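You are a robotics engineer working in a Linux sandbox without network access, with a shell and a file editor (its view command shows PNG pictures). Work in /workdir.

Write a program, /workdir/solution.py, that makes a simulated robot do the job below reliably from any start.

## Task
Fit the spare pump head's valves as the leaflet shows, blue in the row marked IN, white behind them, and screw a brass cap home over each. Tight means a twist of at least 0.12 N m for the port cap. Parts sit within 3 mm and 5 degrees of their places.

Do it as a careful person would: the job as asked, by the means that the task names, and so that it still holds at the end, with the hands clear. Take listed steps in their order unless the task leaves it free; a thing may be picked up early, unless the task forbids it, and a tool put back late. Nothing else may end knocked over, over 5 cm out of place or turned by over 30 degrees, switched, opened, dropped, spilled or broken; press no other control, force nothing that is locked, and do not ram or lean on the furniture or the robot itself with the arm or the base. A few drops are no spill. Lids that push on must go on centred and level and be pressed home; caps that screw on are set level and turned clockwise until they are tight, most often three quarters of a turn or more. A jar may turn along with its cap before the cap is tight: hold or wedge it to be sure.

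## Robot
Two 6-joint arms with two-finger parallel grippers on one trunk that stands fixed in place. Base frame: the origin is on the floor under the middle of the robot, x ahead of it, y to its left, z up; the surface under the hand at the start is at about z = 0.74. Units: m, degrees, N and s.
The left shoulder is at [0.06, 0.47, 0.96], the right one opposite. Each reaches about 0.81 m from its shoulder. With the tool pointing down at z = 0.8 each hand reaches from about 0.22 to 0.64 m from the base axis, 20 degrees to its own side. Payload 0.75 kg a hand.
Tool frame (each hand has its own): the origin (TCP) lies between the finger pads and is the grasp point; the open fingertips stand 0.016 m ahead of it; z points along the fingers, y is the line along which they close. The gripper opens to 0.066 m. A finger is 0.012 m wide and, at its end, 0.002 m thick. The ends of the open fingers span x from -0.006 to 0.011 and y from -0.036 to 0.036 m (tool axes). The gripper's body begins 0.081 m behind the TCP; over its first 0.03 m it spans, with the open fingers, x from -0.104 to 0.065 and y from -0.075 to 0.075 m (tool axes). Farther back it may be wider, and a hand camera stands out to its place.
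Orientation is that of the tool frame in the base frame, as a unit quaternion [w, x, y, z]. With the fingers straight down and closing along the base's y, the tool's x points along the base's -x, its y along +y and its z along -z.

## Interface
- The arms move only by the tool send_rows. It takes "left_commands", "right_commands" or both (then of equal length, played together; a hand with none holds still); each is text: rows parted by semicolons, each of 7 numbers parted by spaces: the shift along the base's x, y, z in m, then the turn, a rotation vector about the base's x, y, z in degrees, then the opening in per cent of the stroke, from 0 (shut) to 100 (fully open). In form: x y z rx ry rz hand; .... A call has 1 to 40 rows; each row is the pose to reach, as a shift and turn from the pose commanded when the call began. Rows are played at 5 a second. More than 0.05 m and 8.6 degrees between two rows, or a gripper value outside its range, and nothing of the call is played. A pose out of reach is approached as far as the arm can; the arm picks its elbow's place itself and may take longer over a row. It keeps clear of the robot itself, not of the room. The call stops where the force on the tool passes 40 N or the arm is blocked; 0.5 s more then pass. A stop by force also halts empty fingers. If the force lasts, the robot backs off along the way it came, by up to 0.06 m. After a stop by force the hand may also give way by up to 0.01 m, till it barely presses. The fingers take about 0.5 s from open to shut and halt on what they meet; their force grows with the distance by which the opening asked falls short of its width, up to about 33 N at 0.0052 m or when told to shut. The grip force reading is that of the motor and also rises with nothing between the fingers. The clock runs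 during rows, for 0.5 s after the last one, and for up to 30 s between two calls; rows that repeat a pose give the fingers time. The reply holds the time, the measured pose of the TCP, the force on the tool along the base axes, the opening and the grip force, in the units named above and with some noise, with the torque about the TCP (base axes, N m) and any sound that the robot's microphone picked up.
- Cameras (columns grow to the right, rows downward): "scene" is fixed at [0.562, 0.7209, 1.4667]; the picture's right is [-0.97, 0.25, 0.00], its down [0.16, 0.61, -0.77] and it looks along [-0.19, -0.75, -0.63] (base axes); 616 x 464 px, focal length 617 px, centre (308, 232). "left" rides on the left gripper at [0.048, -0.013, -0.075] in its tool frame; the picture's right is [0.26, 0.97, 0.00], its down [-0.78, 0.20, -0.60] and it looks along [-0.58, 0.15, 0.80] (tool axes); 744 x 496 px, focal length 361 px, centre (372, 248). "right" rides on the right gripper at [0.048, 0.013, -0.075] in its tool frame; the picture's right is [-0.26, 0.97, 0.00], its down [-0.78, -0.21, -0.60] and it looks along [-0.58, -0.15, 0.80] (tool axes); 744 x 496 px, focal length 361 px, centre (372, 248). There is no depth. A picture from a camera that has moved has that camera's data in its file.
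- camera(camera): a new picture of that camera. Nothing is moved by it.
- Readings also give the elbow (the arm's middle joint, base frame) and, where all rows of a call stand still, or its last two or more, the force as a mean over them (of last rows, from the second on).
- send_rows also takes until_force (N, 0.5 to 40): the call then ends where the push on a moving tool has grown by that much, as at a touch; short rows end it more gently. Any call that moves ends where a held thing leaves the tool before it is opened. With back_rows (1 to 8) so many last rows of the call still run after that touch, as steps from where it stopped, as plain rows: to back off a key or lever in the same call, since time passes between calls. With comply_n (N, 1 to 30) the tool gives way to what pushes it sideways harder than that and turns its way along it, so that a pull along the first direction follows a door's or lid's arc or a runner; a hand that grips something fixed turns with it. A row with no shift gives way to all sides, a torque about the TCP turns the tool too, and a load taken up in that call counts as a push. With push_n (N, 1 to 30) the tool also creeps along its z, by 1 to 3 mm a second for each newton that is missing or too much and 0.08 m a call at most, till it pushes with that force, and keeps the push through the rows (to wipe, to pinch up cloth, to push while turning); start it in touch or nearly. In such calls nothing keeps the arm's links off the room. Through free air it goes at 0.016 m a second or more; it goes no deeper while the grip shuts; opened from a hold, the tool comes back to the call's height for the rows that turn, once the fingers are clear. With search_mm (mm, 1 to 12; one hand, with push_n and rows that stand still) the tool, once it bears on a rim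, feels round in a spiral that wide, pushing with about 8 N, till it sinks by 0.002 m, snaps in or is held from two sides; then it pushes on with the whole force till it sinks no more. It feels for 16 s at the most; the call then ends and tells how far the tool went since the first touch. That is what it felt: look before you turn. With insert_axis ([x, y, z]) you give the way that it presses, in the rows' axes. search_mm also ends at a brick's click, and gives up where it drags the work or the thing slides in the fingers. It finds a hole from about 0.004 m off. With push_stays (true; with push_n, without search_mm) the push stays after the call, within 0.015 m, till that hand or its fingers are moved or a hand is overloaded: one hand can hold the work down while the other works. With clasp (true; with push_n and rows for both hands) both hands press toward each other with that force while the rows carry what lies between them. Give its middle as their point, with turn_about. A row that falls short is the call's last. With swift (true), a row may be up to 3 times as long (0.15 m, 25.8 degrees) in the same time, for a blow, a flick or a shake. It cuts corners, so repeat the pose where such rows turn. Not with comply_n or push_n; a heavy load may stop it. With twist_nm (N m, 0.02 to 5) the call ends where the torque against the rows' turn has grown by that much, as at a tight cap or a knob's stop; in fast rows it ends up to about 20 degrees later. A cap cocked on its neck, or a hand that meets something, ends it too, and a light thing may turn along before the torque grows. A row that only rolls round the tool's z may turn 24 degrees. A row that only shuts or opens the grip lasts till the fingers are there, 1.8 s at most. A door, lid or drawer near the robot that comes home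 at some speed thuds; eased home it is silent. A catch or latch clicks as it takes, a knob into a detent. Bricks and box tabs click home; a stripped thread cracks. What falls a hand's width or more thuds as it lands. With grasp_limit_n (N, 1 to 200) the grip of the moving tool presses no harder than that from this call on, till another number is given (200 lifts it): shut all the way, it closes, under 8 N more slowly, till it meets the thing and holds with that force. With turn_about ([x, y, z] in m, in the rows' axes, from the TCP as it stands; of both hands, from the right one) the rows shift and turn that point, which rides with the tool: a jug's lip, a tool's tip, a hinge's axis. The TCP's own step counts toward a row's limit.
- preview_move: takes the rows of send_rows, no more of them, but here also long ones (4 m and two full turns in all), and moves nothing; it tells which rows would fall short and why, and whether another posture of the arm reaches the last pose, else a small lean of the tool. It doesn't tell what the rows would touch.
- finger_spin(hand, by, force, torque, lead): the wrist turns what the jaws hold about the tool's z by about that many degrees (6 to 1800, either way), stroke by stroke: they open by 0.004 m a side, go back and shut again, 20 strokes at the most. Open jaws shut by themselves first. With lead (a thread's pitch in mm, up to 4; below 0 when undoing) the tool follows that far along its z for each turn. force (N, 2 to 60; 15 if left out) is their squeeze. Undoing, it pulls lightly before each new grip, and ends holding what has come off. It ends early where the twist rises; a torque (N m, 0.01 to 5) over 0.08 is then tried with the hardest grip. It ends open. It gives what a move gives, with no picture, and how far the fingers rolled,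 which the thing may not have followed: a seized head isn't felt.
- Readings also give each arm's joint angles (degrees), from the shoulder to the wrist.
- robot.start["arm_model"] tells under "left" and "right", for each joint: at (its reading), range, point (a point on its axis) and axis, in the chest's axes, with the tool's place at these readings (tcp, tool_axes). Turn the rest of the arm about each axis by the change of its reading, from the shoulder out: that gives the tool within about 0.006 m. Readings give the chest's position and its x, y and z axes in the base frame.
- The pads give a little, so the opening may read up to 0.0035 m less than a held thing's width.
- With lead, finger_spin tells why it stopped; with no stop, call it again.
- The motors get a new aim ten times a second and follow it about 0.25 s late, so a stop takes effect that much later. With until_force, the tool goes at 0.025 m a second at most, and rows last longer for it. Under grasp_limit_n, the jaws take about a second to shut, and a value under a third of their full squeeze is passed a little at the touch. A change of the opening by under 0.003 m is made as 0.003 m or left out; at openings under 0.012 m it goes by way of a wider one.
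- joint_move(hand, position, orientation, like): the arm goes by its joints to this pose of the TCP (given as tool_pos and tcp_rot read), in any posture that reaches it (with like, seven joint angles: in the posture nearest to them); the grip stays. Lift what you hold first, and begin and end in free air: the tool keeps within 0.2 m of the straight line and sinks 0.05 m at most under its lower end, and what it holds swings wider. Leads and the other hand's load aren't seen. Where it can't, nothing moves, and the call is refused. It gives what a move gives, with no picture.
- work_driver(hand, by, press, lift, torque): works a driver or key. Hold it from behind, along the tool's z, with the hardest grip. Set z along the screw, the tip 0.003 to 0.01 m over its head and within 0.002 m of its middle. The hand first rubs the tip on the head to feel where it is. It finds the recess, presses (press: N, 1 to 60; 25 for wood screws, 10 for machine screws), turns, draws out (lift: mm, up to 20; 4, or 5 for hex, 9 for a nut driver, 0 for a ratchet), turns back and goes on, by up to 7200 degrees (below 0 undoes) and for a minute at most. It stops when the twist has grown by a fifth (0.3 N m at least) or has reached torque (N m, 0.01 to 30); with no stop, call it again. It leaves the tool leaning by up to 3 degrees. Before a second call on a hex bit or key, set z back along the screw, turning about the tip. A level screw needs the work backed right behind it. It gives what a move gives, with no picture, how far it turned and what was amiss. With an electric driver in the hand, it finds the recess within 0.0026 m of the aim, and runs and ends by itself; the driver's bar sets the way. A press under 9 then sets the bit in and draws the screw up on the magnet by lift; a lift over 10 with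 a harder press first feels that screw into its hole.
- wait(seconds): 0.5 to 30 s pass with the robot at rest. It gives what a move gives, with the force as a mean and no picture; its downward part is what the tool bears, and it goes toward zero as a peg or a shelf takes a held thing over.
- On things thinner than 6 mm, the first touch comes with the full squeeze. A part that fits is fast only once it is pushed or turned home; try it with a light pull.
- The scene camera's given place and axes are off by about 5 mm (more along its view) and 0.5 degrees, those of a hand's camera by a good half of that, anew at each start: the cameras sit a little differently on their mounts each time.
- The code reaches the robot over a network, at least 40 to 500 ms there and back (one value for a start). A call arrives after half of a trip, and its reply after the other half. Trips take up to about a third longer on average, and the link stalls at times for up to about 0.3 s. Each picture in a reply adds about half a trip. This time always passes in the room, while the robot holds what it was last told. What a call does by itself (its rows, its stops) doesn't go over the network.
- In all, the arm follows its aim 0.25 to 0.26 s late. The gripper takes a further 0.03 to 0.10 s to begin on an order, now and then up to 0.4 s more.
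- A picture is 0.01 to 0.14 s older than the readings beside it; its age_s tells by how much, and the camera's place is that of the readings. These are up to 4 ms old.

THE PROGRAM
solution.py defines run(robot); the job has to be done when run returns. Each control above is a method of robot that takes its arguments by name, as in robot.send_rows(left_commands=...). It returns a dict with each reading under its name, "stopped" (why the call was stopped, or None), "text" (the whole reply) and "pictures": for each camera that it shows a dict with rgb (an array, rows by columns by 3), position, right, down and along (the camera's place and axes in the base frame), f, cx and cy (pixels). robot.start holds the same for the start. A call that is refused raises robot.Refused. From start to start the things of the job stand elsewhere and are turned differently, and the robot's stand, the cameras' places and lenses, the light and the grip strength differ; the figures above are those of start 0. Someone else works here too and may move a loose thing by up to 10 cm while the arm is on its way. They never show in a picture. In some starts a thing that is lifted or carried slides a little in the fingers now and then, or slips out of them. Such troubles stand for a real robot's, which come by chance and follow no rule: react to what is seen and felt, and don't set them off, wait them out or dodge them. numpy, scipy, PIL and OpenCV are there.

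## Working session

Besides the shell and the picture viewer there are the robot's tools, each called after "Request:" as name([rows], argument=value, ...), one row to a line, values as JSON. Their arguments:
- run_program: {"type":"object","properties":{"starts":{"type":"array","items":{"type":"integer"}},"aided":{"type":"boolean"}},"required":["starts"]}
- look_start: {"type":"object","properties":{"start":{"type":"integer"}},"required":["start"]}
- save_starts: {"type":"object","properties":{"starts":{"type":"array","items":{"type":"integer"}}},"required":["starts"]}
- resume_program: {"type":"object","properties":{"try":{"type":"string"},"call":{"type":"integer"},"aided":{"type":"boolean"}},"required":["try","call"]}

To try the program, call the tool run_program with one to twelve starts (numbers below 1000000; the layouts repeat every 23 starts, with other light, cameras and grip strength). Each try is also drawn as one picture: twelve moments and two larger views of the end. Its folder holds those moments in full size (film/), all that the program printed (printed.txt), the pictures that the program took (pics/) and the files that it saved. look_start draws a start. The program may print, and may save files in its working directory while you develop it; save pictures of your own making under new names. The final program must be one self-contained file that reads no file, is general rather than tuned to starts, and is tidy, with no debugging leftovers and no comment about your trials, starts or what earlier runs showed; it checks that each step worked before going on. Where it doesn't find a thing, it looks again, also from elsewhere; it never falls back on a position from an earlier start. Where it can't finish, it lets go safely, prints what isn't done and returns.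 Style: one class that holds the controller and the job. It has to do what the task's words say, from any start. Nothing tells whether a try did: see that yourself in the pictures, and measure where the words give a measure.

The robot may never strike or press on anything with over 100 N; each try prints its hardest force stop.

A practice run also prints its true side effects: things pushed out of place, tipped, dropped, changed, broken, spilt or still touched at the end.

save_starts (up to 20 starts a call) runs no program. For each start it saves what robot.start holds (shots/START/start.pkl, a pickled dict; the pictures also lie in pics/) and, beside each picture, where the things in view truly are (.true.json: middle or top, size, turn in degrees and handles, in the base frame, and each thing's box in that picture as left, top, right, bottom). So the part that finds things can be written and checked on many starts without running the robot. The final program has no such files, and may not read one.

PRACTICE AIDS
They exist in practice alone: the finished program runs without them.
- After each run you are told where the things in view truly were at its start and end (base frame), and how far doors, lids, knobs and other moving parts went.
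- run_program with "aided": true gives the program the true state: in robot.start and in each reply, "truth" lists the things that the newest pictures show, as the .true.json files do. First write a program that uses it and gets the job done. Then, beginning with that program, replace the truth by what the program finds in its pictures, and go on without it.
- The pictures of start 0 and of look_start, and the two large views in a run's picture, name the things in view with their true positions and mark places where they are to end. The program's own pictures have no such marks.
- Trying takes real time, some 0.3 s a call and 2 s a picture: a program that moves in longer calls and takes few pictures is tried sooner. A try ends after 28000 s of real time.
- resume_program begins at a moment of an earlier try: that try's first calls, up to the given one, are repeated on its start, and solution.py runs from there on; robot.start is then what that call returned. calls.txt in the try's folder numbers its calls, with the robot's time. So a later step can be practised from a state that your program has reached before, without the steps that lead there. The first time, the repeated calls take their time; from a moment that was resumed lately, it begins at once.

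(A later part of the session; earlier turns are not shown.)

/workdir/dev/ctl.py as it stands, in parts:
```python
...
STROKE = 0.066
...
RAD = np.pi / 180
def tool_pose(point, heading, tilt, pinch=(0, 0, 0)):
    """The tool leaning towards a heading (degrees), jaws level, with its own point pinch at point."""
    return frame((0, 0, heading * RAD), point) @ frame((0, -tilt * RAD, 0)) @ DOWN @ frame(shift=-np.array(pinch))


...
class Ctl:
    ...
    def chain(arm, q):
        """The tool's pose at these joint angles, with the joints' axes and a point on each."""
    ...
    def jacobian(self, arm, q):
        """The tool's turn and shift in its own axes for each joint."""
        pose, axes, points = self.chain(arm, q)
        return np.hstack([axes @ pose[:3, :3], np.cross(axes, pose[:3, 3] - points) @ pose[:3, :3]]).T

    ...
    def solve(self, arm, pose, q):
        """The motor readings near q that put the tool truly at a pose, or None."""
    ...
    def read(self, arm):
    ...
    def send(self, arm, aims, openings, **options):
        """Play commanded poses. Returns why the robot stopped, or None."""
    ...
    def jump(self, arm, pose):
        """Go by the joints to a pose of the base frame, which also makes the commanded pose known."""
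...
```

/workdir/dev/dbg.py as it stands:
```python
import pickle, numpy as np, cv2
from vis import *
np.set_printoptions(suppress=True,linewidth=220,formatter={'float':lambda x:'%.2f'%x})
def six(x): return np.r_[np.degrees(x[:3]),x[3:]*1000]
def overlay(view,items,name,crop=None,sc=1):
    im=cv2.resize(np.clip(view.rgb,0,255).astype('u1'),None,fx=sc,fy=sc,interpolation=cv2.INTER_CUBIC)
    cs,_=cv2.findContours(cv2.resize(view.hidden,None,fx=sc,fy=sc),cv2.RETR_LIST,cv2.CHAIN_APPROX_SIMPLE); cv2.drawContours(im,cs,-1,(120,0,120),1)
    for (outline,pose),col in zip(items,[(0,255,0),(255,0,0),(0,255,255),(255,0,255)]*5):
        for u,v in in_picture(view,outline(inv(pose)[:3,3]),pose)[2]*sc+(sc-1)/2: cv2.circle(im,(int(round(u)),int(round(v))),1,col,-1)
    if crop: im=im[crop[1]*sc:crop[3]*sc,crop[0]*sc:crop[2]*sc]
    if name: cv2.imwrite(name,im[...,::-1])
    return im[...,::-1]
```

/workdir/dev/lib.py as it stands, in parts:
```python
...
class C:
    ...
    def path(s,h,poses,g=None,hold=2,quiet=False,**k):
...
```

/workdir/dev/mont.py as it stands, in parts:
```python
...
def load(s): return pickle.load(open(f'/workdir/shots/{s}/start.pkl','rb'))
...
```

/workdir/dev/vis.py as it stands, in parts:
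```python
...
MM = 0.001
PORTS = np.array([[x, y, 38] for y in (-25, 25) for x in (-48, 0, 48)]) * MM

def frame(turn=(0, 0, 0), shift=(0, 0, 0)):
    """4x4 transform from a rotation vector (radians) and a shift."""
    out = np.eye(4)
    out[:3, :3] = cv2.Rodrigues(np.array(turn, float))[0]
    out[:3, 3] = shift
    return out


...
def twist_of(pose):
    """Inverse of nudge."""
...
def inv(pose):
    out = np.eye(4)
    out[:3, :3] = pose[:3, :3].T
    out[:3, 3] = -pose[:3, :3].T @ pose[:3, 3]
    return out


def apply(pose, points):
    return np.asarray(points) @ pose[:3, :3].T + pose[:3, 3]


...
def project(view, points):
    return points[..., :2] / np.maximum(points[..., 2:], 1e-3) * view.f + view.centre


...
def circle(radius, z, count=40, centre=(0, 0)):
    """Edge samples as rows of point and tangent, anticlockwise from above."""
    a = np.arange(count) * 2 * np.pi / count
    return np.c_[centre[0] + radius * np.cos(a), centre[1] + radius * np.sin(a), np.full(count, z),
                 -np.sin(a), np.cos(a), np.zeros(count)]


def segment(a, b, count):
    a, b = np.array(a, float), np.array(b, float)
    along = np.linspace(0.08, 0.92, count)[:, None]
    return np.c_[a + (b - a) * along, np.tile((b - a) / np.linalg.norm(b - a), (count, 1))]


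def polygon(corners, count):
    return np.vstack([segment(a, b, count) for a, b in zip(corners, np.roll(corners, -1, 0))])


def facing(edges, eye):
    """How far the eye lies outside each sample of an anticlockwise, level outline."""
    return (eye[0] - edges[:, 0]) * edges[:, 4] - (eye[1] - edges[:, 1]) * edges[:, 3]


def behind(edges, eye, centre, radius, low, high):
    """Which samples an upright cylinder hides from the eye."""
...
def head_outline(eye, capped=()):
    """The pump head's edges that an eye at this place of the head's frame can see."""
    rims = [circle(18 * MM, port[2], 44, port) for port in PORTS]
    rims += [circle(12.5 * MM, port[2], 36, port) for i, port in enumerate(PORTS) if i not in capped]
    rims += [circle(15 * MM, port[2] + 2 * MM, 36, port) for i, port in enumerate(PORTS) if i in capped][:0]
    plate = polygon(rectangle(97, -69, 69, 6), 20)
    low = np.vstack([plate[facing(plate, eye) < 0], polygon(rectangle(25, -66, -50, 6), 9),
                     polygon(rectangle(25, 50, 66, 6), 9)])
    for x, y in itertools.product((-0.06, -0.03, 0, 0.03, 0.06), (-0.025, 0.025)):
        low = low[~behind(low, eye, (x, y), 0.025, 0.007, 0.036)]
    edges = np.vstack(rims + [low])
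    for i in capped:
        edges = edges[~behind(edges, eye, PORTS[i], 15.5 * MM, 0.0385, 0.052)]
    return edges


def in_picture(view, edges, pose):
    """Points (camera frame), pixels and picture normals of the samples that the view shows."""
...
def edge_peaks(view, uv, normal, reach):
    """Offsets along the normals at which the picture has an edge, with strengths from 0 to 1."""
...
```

View /workdir/start0/pics/000_scene.png

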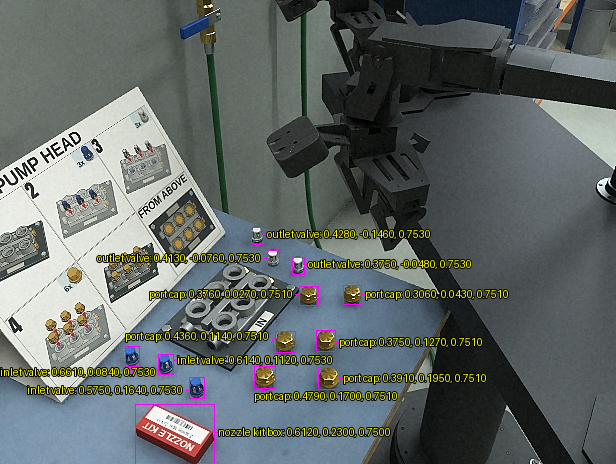

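```bash
cd /workdir && cat > dev/c1.py <<'E'
import sys; sys.path.insert(0,'/workdir/dev')
from dbg import *; from ctl import *
out,head,arm=pickle.load(open('/workdir/runs/008_start0/out.pkl','rb'))
ims=[]
for i in range(6,21):
    ims.append(cv2.resize(out[i]['view'].rgb.astype('u1'),(496,331),interpolation=cv2.INTER_AREA))
cv2.imwrite('view/a.png',np.vstack([np.hstack([ims[k*5+j] for j in (1,2,3)]) for k in range(3)])[...,::-1])
E
python3 dev/c1.py; cat runs/008_start0/printed.txt | tail -50; cat runs/008_start0/calls.txt | tail -5; python3 - <<'E'
import pickle
d=pickle.load(open('/workdir/shots/0/start.pkl','rb'))
print(d['text']); print(d['arm_model'])
E
```

```text
  sight 0.68 535 [1.24 -0.46 -4.97 -1.45 4.95 2.55] 1.11
move (0, -40, 140) 90 25 None [-0.16 -0.20 0.07 -1.25 -0.19 -2.49] [ 1  1  1 -1 -1 -1] [0.08 -0.29 0.01 -0.27 0.08 0.20] 0.04
  sight 0.66 450 [-0.05 -0.16 -0.06 0.06 1.17 -0.67] 0.31
move (0, 0, 90) 60 30 None [0.07 0.24 0.05 0.84 -1.17 1.72] [-1  1 -1  1  1 -1] [0.13 0.17 -0.02 -0.18 0.03 0.14] 0.03
move (0, 0, 90) 60 30 None [0.04 0.08 0.08 1.96 -0.75 2.36] [-1 -1  1  1 -1 -1] [0.03 0.12 0.35 0.12 -0.36 -0.27] 0.01
move (0, 0, 90) 60 30 None [0.16 0.16 -0.09 0.88 -0.65 0.44] [-1 -1 -1 -1  1  1] [0.00 0.02 0.07 0.02 0.14 0.05] 0.01
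  sight 0.59 378 [0.08 -0.04 0.08 0.06 0.67 -0.32] 0.32
move (0, 0, 90) 120 30 None [0.11 0.06 -0.39 -0.32 0.23 -0.54] [ 1  1 -1 -1  1  1] [-0.06 -0.11 0.06 0.20 -0.02 0.19] 0.05
move (0, 0, 90) 120 30 None [0.09 0.12 -0.02 0.52 -1.34 -0.68] [ 1  1 -1 -1  1 -1] [0.12 0.01 -0.13 0.19 0.16 -0.04] 0.01
move (0, 0, 90) 120 30 None [0.10 -0.17 0.06 -0.14 -0.64 0.06] [-1  0  1 -1 -1  1] [0.05 -0.00 0.06 -0.12 -0.23 0.08] 0.01
  sight 0.69 352 [0.03 -0.06 -0.03 -0.02 -0.05 -0.11] 0.33
move (0, 25, 65) 90 25 None [0.10 0.21 0.10 0.32 1.10 2.07] [-1  1 -1  1  1 -1] [-0.15 0.53 -0.70 0.22 0.39 -0.37] 0.04
move (0, 25, 65) 90 25 None [0.04 -0.14 0.08 -0.16 -0.40 2.12] [ 1 -1  1 -1 -1  1] [0.03 0.36 -0.31 0.04 -0.19 -0.08] 0.02
move (0, 25, 65) 90 25 None [-0.11 -0.17 -0.20 -0.15 0.09 0.56] [-1 -1  1 -1  1  1] [0.03 0.01 0.11 -0.16 -0.29 0.33] 0.01
move (0, 25, 65) 90 25 None [-0.10 -0.16 -0.13 0.29 0.10 0.81] [-1  0 -1  1  1 -1] [0.03 -0.03 0.28 -0.15 -0.41 0.25] 0.01
  sight 0.63 273 [-0.00 0.06 -0.03 0.29 0.01 0.03] 0.34
move (48, -25, 65) 90 25 None [-0.03 0.10 0.15 -0.97 1.69 -0.95] [ 1 -1  1 -1 -1  1] [-0.18 -0.01 -0.28 0.13 0.39 -0.43] 0.02
move (48, -25, 65) 90 25 None [-0.12 0.51 -0.06 2.02 0.29 -0.09] [ 1  0  1 -1 -1  1] [0.02 -0.04 0.09 -0.10 0.48 0.15] 0.01
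move (48, -25, 65) 90 25 None [0.08 0.34 -0.14 1.40 -0.17 0.04] [ 0  1 -1  1 -1 -1] [-0.01 -0.02 0.07 0.21 0.28 -0.03] 0.01
move (48, -25, 65) 90 25 None [0.14 -0.36 -0.06 -0.95 -0.71 -0.13] [ 0  1 -1 -1 -1  1] [0.03 -0.06 0.11 0.13 -0.43 -0.02] 0.01
  sight 0.69 387 [-0.08 0.04 0.02 0.11 0.40 0.09] 0.37
port cap [0.436, 0.114, 0.751] 21.0 [-10.62 -114.81 11.00]
move (np.float64(-10.623977247573412), np.float64(-124.81316629880165), 100) 90 20 None [-0.24 -0.03 -0.04 -0.52 0.04 -1.22] [-1 -1  1  1  1 -1] [0.10 -0.14 -0.04 -0.47 0.15 0.52] 0.04
move (np.float64(-10.623977247573412), np.float64(-114.81316629880165), 50) 90 10 None [0.01 -0.08 -0.03 0.98 -0.12 -3.75] [ 0  1 -1  0  1  0] [0.01 -0.69 0.53 0.01 0.07 0.03] 0.02
move (np.float64(-10.623977247573412), np.float64(-114.81316629880165), 50) 90 10 None [-0.00 -0.17 0.27 -1.15 0.11 -1.71] [ 0  1 -1  0 -1 -1] [-0.01 -0.15 -0.11 0.01 0.09 -0.28] 0.01
move (np.float64(-10.623977247573412), np.float64(-114.81316629880165), 50) 90 30 None [-0.15 -0.01 -0.17 -0.38 1.46 -0.10] [-1 -1  1  1 -1 -1] [-0.13 0.00 -0.07 -0.37 0.06 0.41] 0.03
move (np.float64(-10.623977247573412), np.float64(-114.81316629880165), 50) 90 30 None [-0.00 -0.08 -0.04 0.08 -0.96 -0.08] [ 1  0  1  1 -1 -1] [0.13 -0.03 0.10 -0.26 -0.16 0.42] 0.01
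move (np.float64(-10.623977247573412), np.float64(-114.81316629880165), 50) 90 45 None [-0.58 6.95 0.22 -1.35 0.38 0.31] [-1  1  1  1 -1 -1] [0.32 -0.40 -4.53 24.06 11.96 -24.01] 0.03
move (np.float64(-10.623977247573412), np.float64(-114.81316629880165), 50) 90 45 None [-0.81 6.86 -0.05 5.59 1.67 -0.77] [-1  1  1  1 -1 -1] [0.22 -0.44 -3.10 2.06 10.45 -1.80] 0.03
move (np.float64(-10.623977247573412), np.float64(-124.81316629880165), 100) 90 20 None [-0.45 5.24 -0.16 -5.15 3.12 -10.53] [ 0 -1 -1 -1  1  0] [-0.14 1.30 -6.13 -0.88 10.06 0.72] 0.03
inlet valve [0.575, 0.164, 0.753] -171.0 [-143.85 -51.01 13.00]
move (np.float64(-143.85252798206582), np.float64(-61.00757665975231), 100) 90 20 None [-0.39 6.17 -0.09 1.80 2.20 -2.69] [-1  1 -1  1  1 -1] [0.43 3.14 -7.57 -3.33 10.12 2.82] 0.04
move (np.float64(-143.85252798206582), np.float64(-51.00757665975231), 50) 90 10 None [-0.29 5.58 0.06 -3.01 2.04 -10.20] [ 1  1 -1 -1  1  1] [0.41 5.31 -13.09 -2.03 13.08 1.32] 0.03
move (np.float64(-143.85252798206582), np.float64(-51.00757665975231), 50) 90 10 None [-0.09 5.35 -0.10 -1.33 5.90 -8.67] [-1 -1  1  1 -1 -1] [-0.07 5.08 -12.27 -1.72 12.33 0.90] 0.01
move (np.float64(-143.85252798206582), np.float64(-51.00757665975231), 50) 90 30 None [-0.63 5.20 -0.41 -3.36 4.95 -10.04] [-1 -1  1  1 -1 -1] [0.14 0.50 -5.17 -7.15 8.90 7.16] 0.04
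move (np.float64(-143.85252798206582), np.float64(-51.00757665975231), 50) 90 30 None [-0.65 5.06 -0.36 -4.02 5.80 -11.56] [-1 -1  1  1 -1 -1] [0.04 0.28 -5.06 -7.06 8.89 6.96] 0.01
move (np.float64(-143.85252798206582), np.float64(-51.00757665975231), 50) 90 45 None [-1.16 6.51 -0.71 5.14 4.37 -4.85] [-1  1  1  1 -1 -1] [0.32 -0.55 -2.69 -38.70 2.53 39.19] 0.03
move (np.float64(-143.85252798206582), np.float64(-51.00757665975231), 50) 90 45 None [-1.21 6.60 -0.59 9.45 6.84 -5.17] [-1  1  1  1 -1 -1] [-0.06 -0.53 -2.05 -36.98 2.22 37.00] 0.02
move (np.float64(-143.85252798206582), np.float64(-61.00757665975231), 100) 90 20 None [-0.14 5.77 -0.16 1.97 2.98 0.89] [ 1  1 -1 -1  1  1] [0.26 3.46 -7.42 -2.84 9.36 2.42] 0.03
outlet valve [0.375, -0.048, 0.753] -83.0 [147.52 -44.43 13.00]
move (np.float64(147.5247492874233), np.float64(-54.42864885811143), 100) 90 20 None [0.30 5.82 0.09 -1.14 2.78 -0.98] [ 1  1 -1 -1  1  1] [-0.97 3.62 -8.33 3.20 10.04 -3.21] 0.07
move (np.float64(147.5247492874233), np.float64(-44.42864885811143), 50) 60 10 None [0.37 5.34 0.33 2.19 2.25 -4.52] [-1  1 -1  1  1 -1] [0.11 5.02 -11.25 -1.47 11.42 0.53] 0.03
move (np.float64(147.5247492874233), np.float64(-44.42864885811143), 50) 60 10 None [0.30 4.08 0.32 -2.64 3.62 -15.11] [-1 -1  1  1 -1 -1] [-0.03 3.82 -10.96 -1.14 11.12 0.35] 0.01
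move (np.float64(147.5247492874233), np.float64(-44.42864885811143), 50) 60 30 None [-0.76 4.52 -0.43 -1.24 5.33 -11.43] [-1 -1  1  1 -1 -1] [0.05 -0.13 -3.68 -6.72 7.24 6.61] 0.06
move (np.float64(147.5247492874233), np.float64(-44.42864885811143), 50) 60 30 None [-0.41 5.39 -0.57 4.60 3.02 -5.98] [-1  1  1  1 -1 -1] [0.17 0.53 -3.61 -6.69 7.43 6.72] 0.02
move (np.float64(147.5247492874233), np.float64(-44.42864885811143), 50) 60 45 None [-2.38 6.89 -1.07 12.01 7.84 -6.18] [-1  1  1  1 -1 -1] [0.24 -0.78 -1.34 -33.98 1.18 34.50] 0.03
move (np.float64(147.5247492874233), np.float64(-44.42864885811143), 50) 60 45 None [-1.72 7.46 -1.27 15.88 7.34 -6.92] [-1  1  1  1  1 -1] [-0.04 -0.81 -1.05 -33.28 1.99 33.70] 0.02
move (np.float64(147.5247492874233), np.float64(-54.42864885811143), 100) 90 20 None [0.58 5.74 0.20 2.69 1.34 -1.95] [ 1  1 -1 -1  1  1] [-0.80 2.71 -6.50 3.40 8.98 -3.22] 0.03
[[-0.96 -1.26 1.56 0.23 -2.76 -2.87]
 [0.08 -0.22 2.99 2.95 -2.10 -0.14]] [-0.55 0.34 0.19 1.76 -0.84 3.24 -0.60 0.13 1.23 0.21]
60 101.1 s send_rows
61 103.1 s send_rows
62 103.3 s camera
63 106.5 s send_rows
64 106.7 s camera
t: 0.0
left_tool_pos: [0.3548, 0.2217, 1.0468]
left_tcp_rot: [-0.004, 0.0, 1.0, 0.003]
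left_contact_force: [1.1, 1.0, 0.4]
left_ft_torque: [-0.02, -0.01, 0.0]
left_grip_width: 0.0659
left_finger_force: 0.1
left_joint angles: [40.1, 5.4, 0.0, 85.8, 0.1, 89.4, 40.0]
left_elbow: [0.1269, 0.414, 1.2531]
right_tool_pos: [0.2778, -0.083, 1.0734]
right_tcp_rot: [-0.003, -0.001, 1.0, -0.005]
right_contact_force: [0.3, 0.3, 0.3]
right_ft_torque: [-0.04, 0.03, -0.01]
right_grip_width: 0.0659
right_finger_force: 0.1
right_joint angles: [60.6, 18.1, 0.0, 62.9, 0.0, 99.6, 60.5]
right_elbow: [0.1341, -0.339, 1.2269]
chest position: [0.0, -0.0, 0.9601]
chest axes: [[1.0, 0.0, 0.0], [0.0, 1.0, 0.0], [0.0, 0.0, 1.0]]
{'left': {'at': [40.09, 5.43, 0.0, 85.79, 0.1, 89.42, 40.03], 'range': [[-175.0, 175.0], [-104.0, 70.0], [0.0, 0.0], [2.0, 178.0], [-175.0, 175.0], [-105.0, 126.0], [-175.0, 175.0]], 'point': [[0.06, 0.47, -0.048], [0.06, 0.47, 0.0], [0.06, 0.47, 0.0], [0.1271, 0.4135, 0.293], [0.2801, 0.2848, 0.2888], [0.3565, 0.2204, 0.2866], [0.3555, 0.221, 0.1819]], 'axis': [[0.0, 0.0, -1.0], [0.644, 0.7651, 0.0], [0.0, 0.0, 0.0], [0.644, 0.7651, 0.0], [-0.7649, 0.6438, 0.0213], [0.6439, 0.7651, -0.0017], [0.0096, -0.0059, 0.9999]], 'slides': [False, False, False, False, False, False, False], 'tcp': [0.3547, 0.2216, 0.0869], 'tool_axes': [[-1.0, 0.0001, 0.0088], [0.0002, 1.0, 0.0059], [-0.0088, 0.0059, -0.9999]]}, 'right': {'at': [60.63, 18.13, 0.0, 62.94, 0.0, 99.62, 60.5], 'range': [[-175.0, 175.0], [-104.0, 70.0], [0.0, 0.0], [2.0, 178.0], [-175.0, 175.0], [-105.0, 126.0], [-175.0, 175.0]], 'point': [[0.06, -0.47, -0.0481], [0.06, -0.47, 0.0], [0.06, -0.47, 0.0], [0.1335, -0.3393, 0.2666], [0.2305, -0.1672, 0.2976], [0.2789, -0.0811, 0.3131], [0.2783, -0.0822, 0.2084]], 'axis': [[0.0, 0.0, 1.0], [-0.8714, 0.4905, 0.0], [0.0, 0.0, 0.0], [-0.8714, 0.4905, 0.0], [0.4846, 0.8609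, 0.1552], [-0.8714, 0.4905, 0.0], [-0.0059, -0.0105, -0.9999]], 'slides': [False, False, False, False, False, False, False], 'tcp': [0.2778, -0.0832, 0.1134], 'tool_axes': [[-1.0, -0.0014, 0.0051], [-0.0014, 0.9999, -0.0105], [-0.0051, -0.0105, -0.9999]]}}
```

View /workdir/view/a.png

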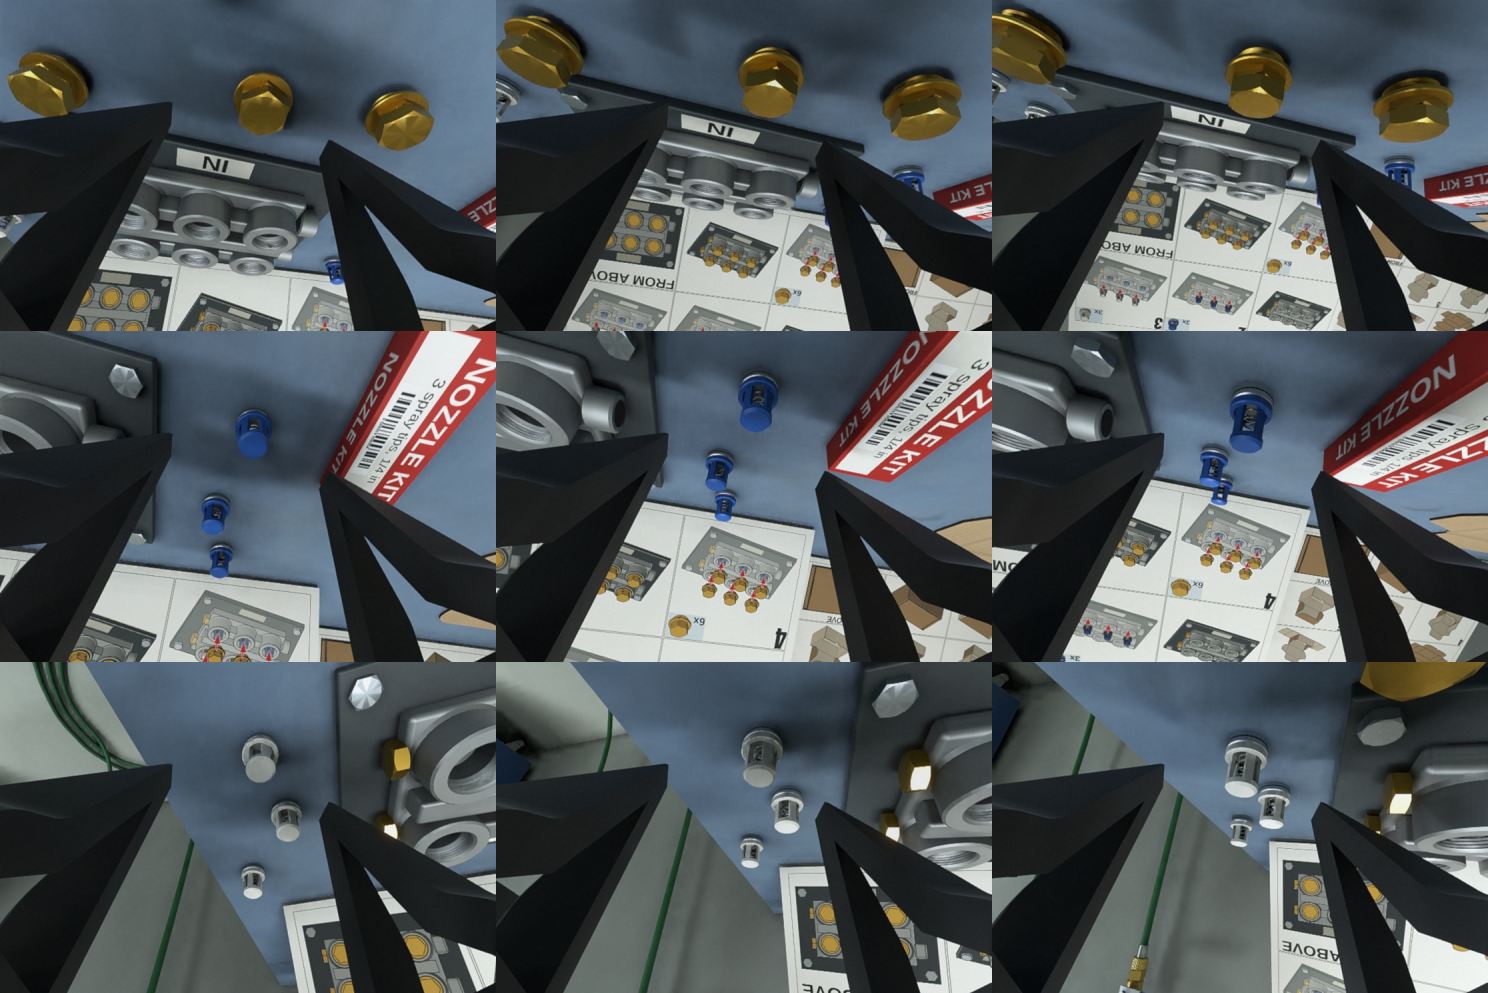

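```bash
cd /workdir && cat > dev/c1.py <<'E'
import sys; sys.path.insert(0,'/workdir/dev')
from dbg import *; from ctl import *
out,head,arm=pickle.load(open('/workdir/runs/008_start0/out.pkl','rb'))
P={'port cap':[-10.62,-114.81,11],'inlet valve':[-143.85,-51.01,13],'outlet valve':[147.52,-44.43,13]}
rows=[]
for k in range(3):
    ims=[]
    for j in (1,2,3):
        o=out[6+k*5+j]; uv=project(o['view'],apply(inv(o['cam']),np.array(P[o['tag']])*MM)); u,v=uv.astype(int)
        print(uv)
        im=cv2.getRectSubPix(o['view'].rgb.astype('u1'),(130,130),(float(u),float(v)))
        ims.append(cv2.resize(im,None,fx=3.6,fy=3.6,interpolation=cv2.INTER_CUBIC))
    rows.append(np.hstack(ims))
cv2.imwrite('view/a.png',np.vstack(rows)[...,::-1])
E
python3 dev/c1.py
```

```text
[379.48 148.78]
[394.00 121.33]
[383.32 125.51]
[359.24 150.87]
[369.74 106.61]
[361.06 136.14]
[367.99 140.86]
[372.26 140.94]
[353.29 155.87]
```

View /workdir/view/a.png

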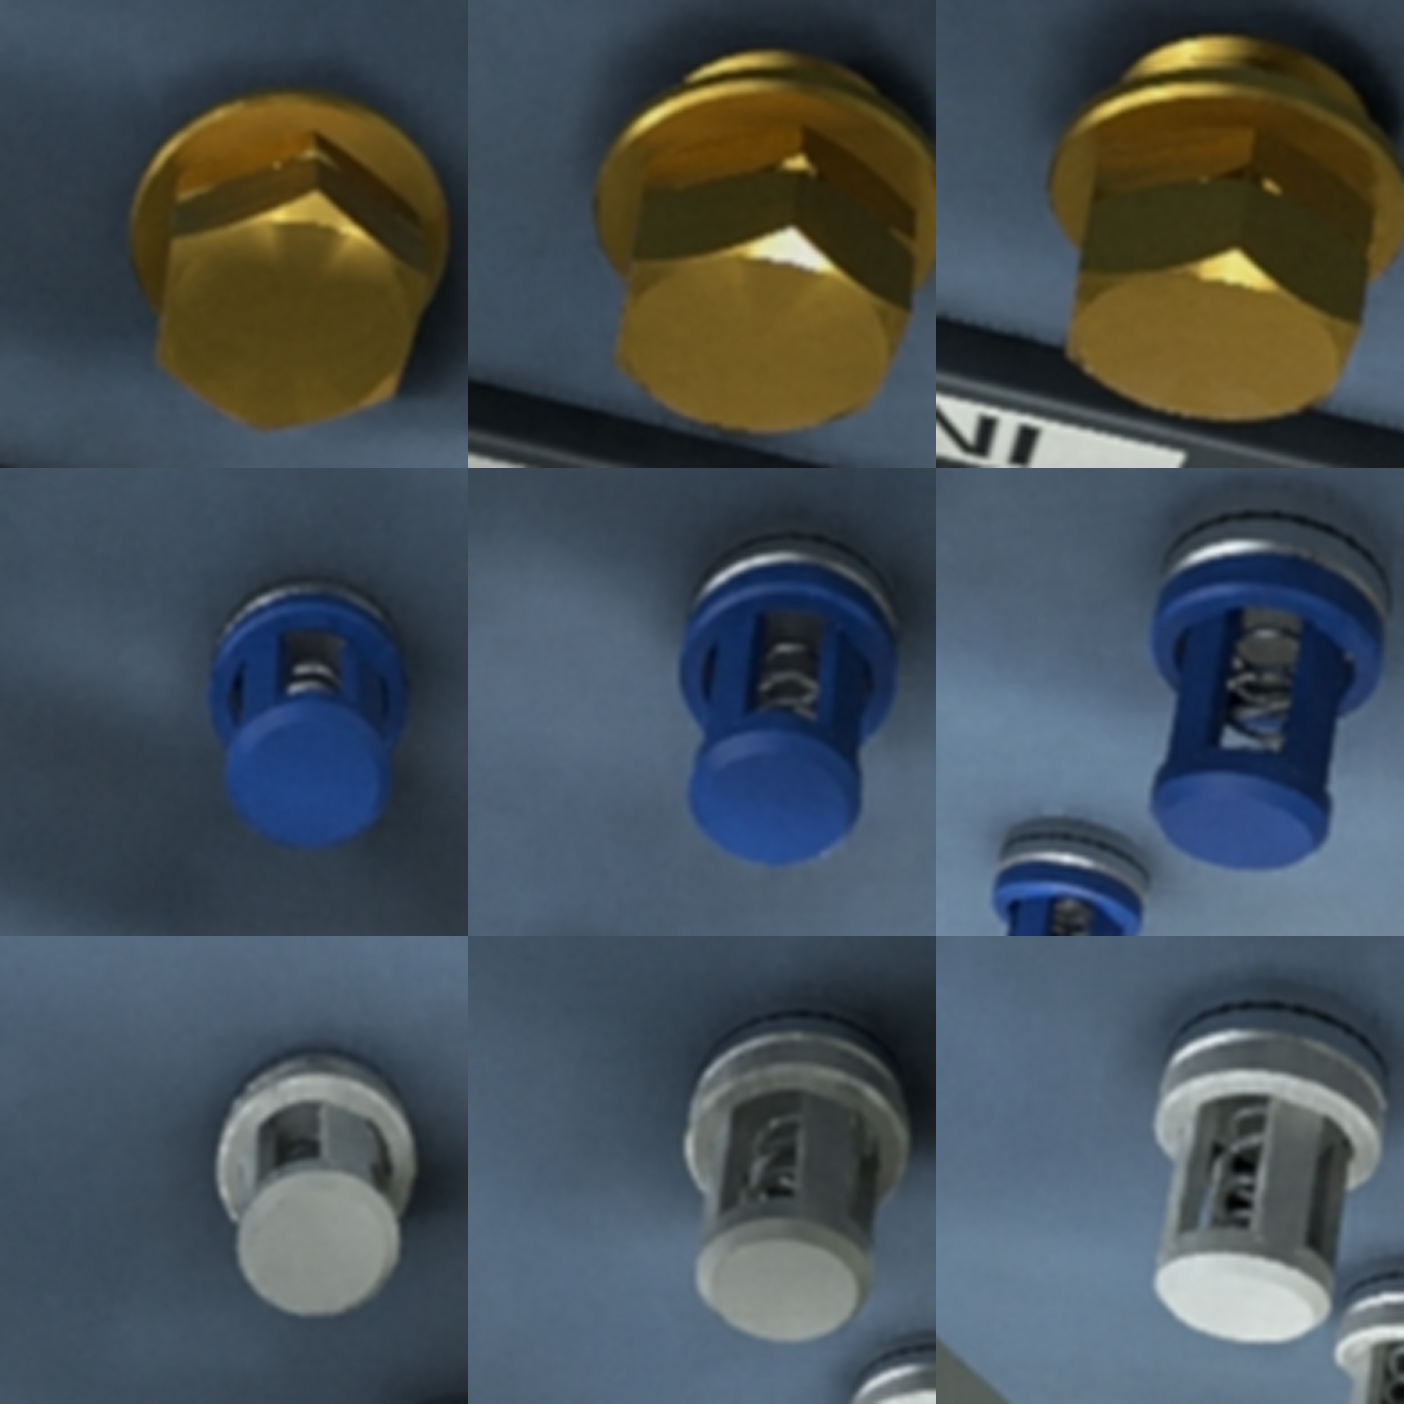

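```bash
cd /workdir && cat > dev/c2.py <<'E'
import sys; sys.path.insert(0,'/workdir/dev')
from dbg import *; from ctl import *
from scipy.optimize import least_squares
out,head,arm=pickle.load(open('/workdir/runs/008_start0/out.pkl','rb'))
P={'port cap':[-10.62,-114.81,11],'inlet valve':[-143.85,-51.01,13],'outlet valve':[147.52,-44.43,13]}
# manual picks in the montage (x,y) -> pixel
def pix(k,j,x,y):
    o=out[6+k*5+j]; uv=project(o['view'],apply(inv(o['cam']),np.array(P[o['tag']])*MM)).astype(int)
    return o,np.array([(x-468*(j-1)+.5)/3.6-.5-64.5+uv[0],(y-468*k+.5)/3.6-.5-64.5+uv[1]])
def ray(o,uv):
    d=np.r_[(uv-o['view'].centre)/o['view'].f,1]; return o['cam'][:3,3],o['cam'][:3,:3]@d
def tri(obs):
    A=np.zeros((3,3));b=np.zeros(3)
    for o,uv in obs:
        p,d=ray(o,uv); d/=np.linalg.norm(d); M=np.eye(3)-np.outer(d,d); A+=M;b+=M@p
    return np.linalg.solve(A,b)*1000
print('hex corner top',tri([pix(0,1,316,191),pix(0,2,791,227),pix(0,3,1237,249)]))
print('hex corner mid',tri([pix(0,1,316,152),pix(0,2,800,168),pix(0,3,1254,178)]))
print('hex corner refl',tri([pix(0,1,318,133),pix(0,2,804,127),pix(0,3,1256,128)]))
def circ(pts,x0):
    def res(x):
        r=[]
        for o,uv in pts:
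            e=circle(x[2]*MM,x[3]*MM,720,x[:2]*MM); u=project(o['view'],apply(inv(o['cam']),e[:,:3])); d=np.linalg.norm(u-uv,axis=1); i=d.argmin(); t=u[(i+1)%720]-u[i-1]; t/=np.linalg.norm(t); r.append(np.cross(t,uv-u[i]))
        return r
    s=least_squares(res,x0,diff_step=1e-3); return s.x,np.abs(s.fun).max()
import warnings; warnings.simplefilter('ignore')
L=lambda k,l:[pix(k,int(x//468)+1,x,y) for x,y in l]
print('flange',circ(L(0,[(130,230),(160,140),(290,90),(420,150),(448,230),(595,200),(630,125),(770,78),(900,125),(1050,185),(1090,110),(1230,82),(1360,120),(1060,235),(610,260)]),[-12,-112,15,11]))
print('hex top',circ(L(0,[(295,222),(620,350),(660,275),(750,255),(850,280),(888,350),(760,432),(1068,335),(1120,290),(1220,282),(1310,305),(1342,360),(1230,420),(1120,395)]),[-12,-112,11,22]))
print('stub',circ(L(0,[(685,82),(770,50),(870,90),(1120,80),(1170,45),(1230,36),(1310,55),(1362,115)]),[-12,-112,11,0.1]))
print('valve top',circ(L(1,[(225,775),(305,848),(388,775),(245,828),(368,828),(690,795),(775,865),(861,800),(715,845),(840,845),(1152,810),(1250,870),(1330,820),(1185,853),(1305,858)]),[-146,-48,7,25]))
print('valve ring',circ(L(1,[(208,695),(408,695),(308,595),(240,622),(378,622),(680,670),(897,680),(790,578),(715,605),(870,612),(1150,635),(1385,655),(1268,572),(1185,590),(1355,600)]),[-146,-48,10,8]))
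print('valve foot',circ(L(1,[(305,578),(795,530),(730,548),(860,555),(1280,512),(1200,528),(1350,535)]),[-146,-48,10,1]))
E
python3 dev/c2.py
```

```text
hex corner top [-14.72 -124.45 17.46]
hex corner mid [-14.92 -124.78 11.68]
hex corner refl [-15.05 -124.16 6.89]
flange (array([-16.04, -112.25, 15.16, 5.77]), np.float64(2.5102451130589025))
hex top (array([-15.99, -111.40, 11.05, 18.66]), np.float64(2.3547663583370486))
stub (array([-15.69, -111.06, 10.89, -3.27]), np.float64(2.0879322224142345))
valve top (array([-151.36, -49.98, 7.46, 21.80]), np.float64(1.1001816752662386))
valve ring (array([-151.41, -50.07, 10.06, 5.22]), np.float64(1.3355371632653708))
valve foot (array([-151.34, -50.46, 9.80, -0.52]), np.float64(1.1953497594886981))
```

```bash
cd /workdir && cat > dev/c3.py <<'E'
import sys; sys.path.insert(0,'/workdir/dev')
from dbg import *; from ctl import *
from scipy.optimize import minimize
out,head,arm=pickle.load(open('/workdir/runs/008_start0/out.pkl','rb'))
def cap_o(eye,p):
    rf,zf,rs,zs,zc,zb=p*MM
    a=np.arange(12)*np.pi/6; r=np.where(np.arange(12)%2,11*MM,12.7*MM); z=np.where(np.arange(12)%2,22*MM,zc)
    pts=np.c_[r*np.cos(a),r*np.sin(a),z]
    top=polygon(pts,4)
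    front=(pts[1::2,:2]*(eye[:2]-pts[1::2,:2])).sum(1)>0
    ups=[segment([*pts[2*i,:2],zb],pts[2*i],6) for i in range(6) if front[i] or front[i-1]]
    fl=circle(rf,zf,56); fl=fl[~behind(fl,eye,(0,0),12.5*MM,zb,22*MM)]
    st=circle(rs,zs,40); st=st[(facing(st,eye)>0)&~behind(st,eye,(0,0),rf+.0005,zf-.001,zf+.001)]
    return np.vstack([top,fl,st]+ups)
def valve_o(eye,p):
    rt,zt,rr,zr,rb,zb,rc=p*MM
    top=circle(rt,zt,36); ring=circle(rr,zr,44); ring=ring[~behind(ring,eye,(0,0),7.6*MM,zr,26*MM)]
    foot=circle(rb,zb,36); foot=foot[facing(foot,eye)>0.01]
    return np.vstack([top,ring,foot])
def score(o,edges,pose,bl):
    _,_,uv,n=in_picture(o['view'],edges,pose); off,s=edge_peaks(o['view'],uv,n,5)
    return (s*np.exp(-.5*(off/bl)**2)).max(1).mean()
ims=[]
for k,f,p0,x0 in ((0,cap_o,[15,9,11,0.1,21,10],[-16,-112,-3.3,-84]),(1,valve_o,[7.4,25,10,8.5,10,2.5,7],[-151.4,-50,-3.3,0]),(2,valve_o,[7.4,25,10,8.5,10,2.5,7],[142,-42,-3.3,0])):
    os_=[out[6+k*5+j] for j in (1,2,3)]
    p=np.array(p0,float); x=np.array(x0,float)
    def tot(x,p,bl): 
        T=frame((0,0,x[3]*RAD),x[:3]*MM); return -sum(score(o,f(apply(inv(T),o['cam'][:3,3]),p),inv(o['cam'])@T,bl) for o in os_)
    if k==2:
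        g=[(tot(x+[dx,dy,0,0],p,2),dx,dy) for dx in range(-8,9) for dy in range(-8,9)]; x[:2]+=min(g)[1:]
    for bl in (2,1):
        x=minimize(lambda x:tot(x,p,bl),x,method='Nelder-Mead',options=dict(initial_simplex=x+np.vstack([np.zeros(4),np.diag([.5,.5,.5,3])]))).x
    print(k,x,tot(x,p,1))
    for i in range(len(p)):
        d=np.arange(-2.5,2.51,.25); s=[-tot(x,p+np.eye(len(p))[i]*e,.7) for e in d]; print('  ',i,p[i],np.round((np.array(s)-min(s))*100).astype(int))
    row=[]
    for o in os_:
        T=inv(o['cam'])@frame((0,0,x[3]*RAD),x[:3]*MM); u,v=project(o['view'],apply(T,[0,0,.012])).astype(int)
        row.append(overlay(o['view'],[(lambda e:f(e,p),T)],None,(u-58,v-58,u+58,v+58),4))
    ims.append(np.hstack(row))
cv2.imwrite('view/a.png',np.vstack(ims))
E
python3 dev/c3.py
```

```text
0 [-16.24 -112.46 -2.72 -83.33] -1.8954702567553279
   0 15.0 [ 9  4  1  1  4 14 24 22 17 33 49 30  5  4  8  4  0  2  9  6  2]
   1 9.0 [ 6  9 11 10 12 16 17 20 30 39 40 34 27 20 16 14 10  5  3  2  0]
   2 11.0 [16 15 13 10  9 12 15 17 15 12  9  8  7  6  1  0  2  2  0  0  0]
   3 0.1 [ 0  0  1  2  1  2  2  3  2  4  5  8 10 13 13 10  7  7  9 10 12]
   4 21.0 [ 0  2  4  6  9 13 21 26 32 40 44 39 30 22 16 14 10  6  4  3  2]
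   5 10.0 [0 0 0 1 2 1 1 2 2 2 3 2 2 3 2 2 2 2 2 3 1]
1 [-151.24 -50.33 -3.11 1.96] -1.9569505721088203
   0 7.4 [ 0  4 12 13  5  0  1  5 16 40 66 64 41 22 12  5  4  5  5  7  4]
   1 25.0 [18 17 14 13 14 17 23 36 56 65 56 44 32 18  8  2  0  1  2  2  0]
   2 10.0 [54 24 18 24 33 30 18 25 32 31 40 38 23 15 16 12  7  8 13  8  0]
   3 8.5 [ 0  4 17 28 25 17 12 11 12 13 16 19 28 40 42 27 13 10 14 12  4]
   4 10.0 [20 20 23 23 21 24 32 33 26 28 36 20  4  0  1  2  3  4  4  3  3]
   5 2.5 [ 0  1  2  4  4  5  6 10 16 24 32 33 22 18 25 22 15 12 13 18 25]
   6 7.0 [0 0 0 0 0 0 0 0 0 0 0 0 0 0 0 0 0 0 0 0 0]
2 [140.57 -40.30 -1.63 0.99] -1.9103499677556528
   0 7.4 [ 0  4 10 15 15 11  9 15 25 44 68 66 42 25 21 20 16 11  9 10 11]
   1 25.0 [13 11 11 11 14 23 44 60 62 62 60 47 30 19 14 11 10 11  8  3  0]
   2 10.0 [45  7  5  7 10 12 15 26 40 39 30 27 22 12  7  7  5  1  2  4  0]
   3 8.5 [25 25 20 13  6  3  0  0  1  5 17 33 44 38 30 25 23 20 16 11  7]
   4 10.0 [21 18 17 14 11 13 27 38 30 18 31 36 19  4  0  2  6  7  6  4  4]
   5 2.5 [ 5  2  0  0  1  4  8 16 27 33 26 19 21 19 11  6  5  7 15 27 35]
   6 7.0 [0 0 0 0 0 0 0 0 0 0 0 0 0 0 0 0 0 0 0 0 0]
```

View /workdir/view/a.png

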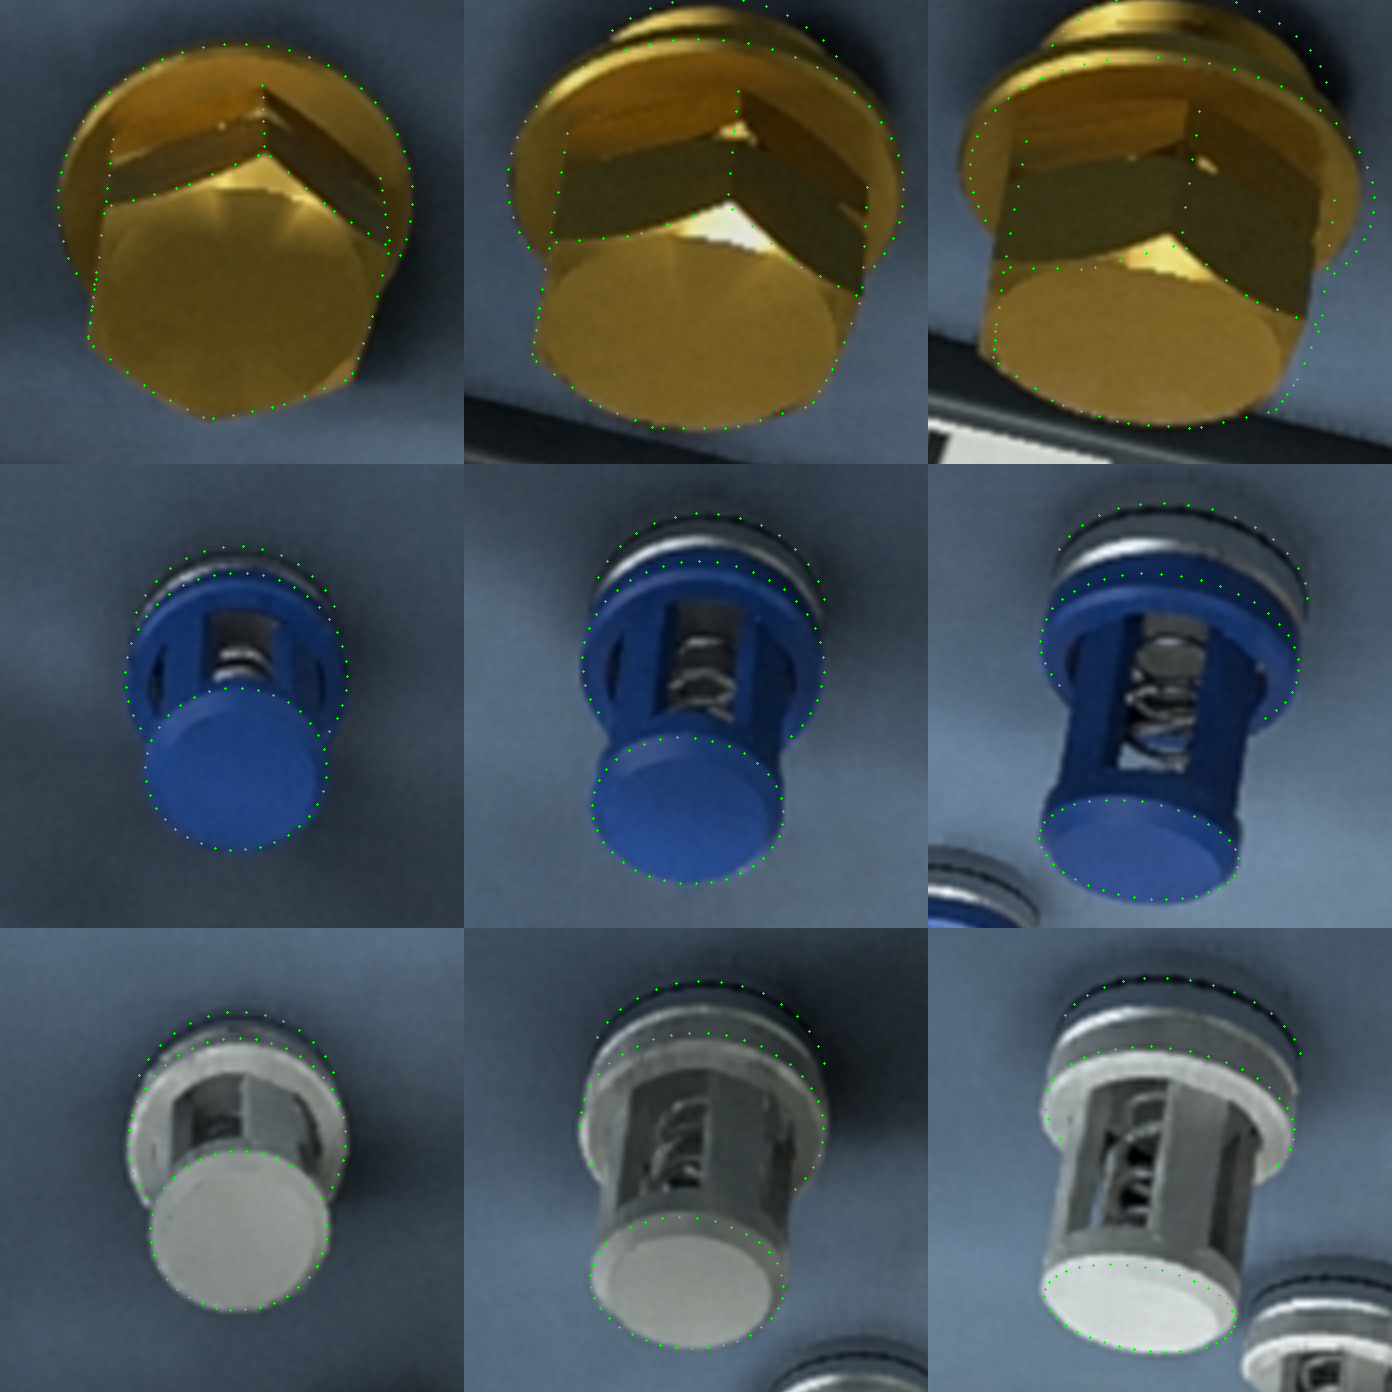

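```bash
cd /workdir
sed -i 's/\[x, y, 38\]/[x, y, 40]/; s/-69, 69, 6)/-69, 69, 8)/; s/-66, -50, 6)/-66, -50, 8)/; s/50, 66, 6)/50, 66, 8)/; s/0.025, 0.007, 0.036/0.025, 0.009, 0.038/; s/0.0385, 0.052/0.0405, 0.054/' dev/vis.py
cat > solution.py <<'E'
import sys; sys.path.insert(0,'/workdir/dev')
from ctl import *; from dbg import *
import time
def run(robot):
    c=Ctl(robot); log=[]
    a=c.arms['left']
    c.jump(a,tool_pose([.45,.05,.90],-45,25))
    q=a.q.copy()
    for _ in range(9):
        q+=np.linalg.solve(c.jacobian(a,q),twist_of(inv(c.chain(a,q)[0])@a.aim))
    print(q/RAD)
    def step(d,n=1,tag=''):
        nonlocal q
        aims=[c.chain(a,q+d*RAD*(i+1)/n)[0] for i in range(n)]; q=q+d*RAD
        c.send(a,aims,[STROKE]*n); rec(tag)
    def rec(tag):
        print(tag,'%.1f'%c.reply['t'],(q-q0)/RAD,(a.q-q)/RAD,c.reply['left_contact_force'],c.reply['left_ft_torque']); log.append((c.reply['t'],q.copy(),a.q.copy()))
    def wait(s):
        c.reply=robot.wait(seconds=s); c.read(a); rec('wait')
    q0=q.copy(); s=np.array([1,3,1.5,1,1,1.])
    step(2*s,4,'ramp')
    for t in (.5,.5,1,2,4): wait(t)
    for i in range(4): step(.15*s,1,'up')
    for i in range(12): step(-.15*s,1,'dn')
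    step(-2*s,4,'ramp')
    for t in (.5,.5,1,2,4): wait(t)
    for i in range(5): step(.4*s,1,'up')
    for i in range(5): step(-.4*s,1,'dn')
    c.jump(a,tool_pose([.42,.11,.90],-45,25))
    c.send(a,[tool_pose([.42,.11,.85],-45,50)],[STROKE]); print(c.reply['text']); print(c.reply.keys())
    c.jump(a,tool_pose([.45,.05,.90],-45,25))
    c.send(a,[tool_pose([.55,-.05,.90],-45,10)],[STROKE]); print(c.reply['text'])
    pickle.dump(log,open('log.pkl','wb'))
E
```

```text
(no output)
```

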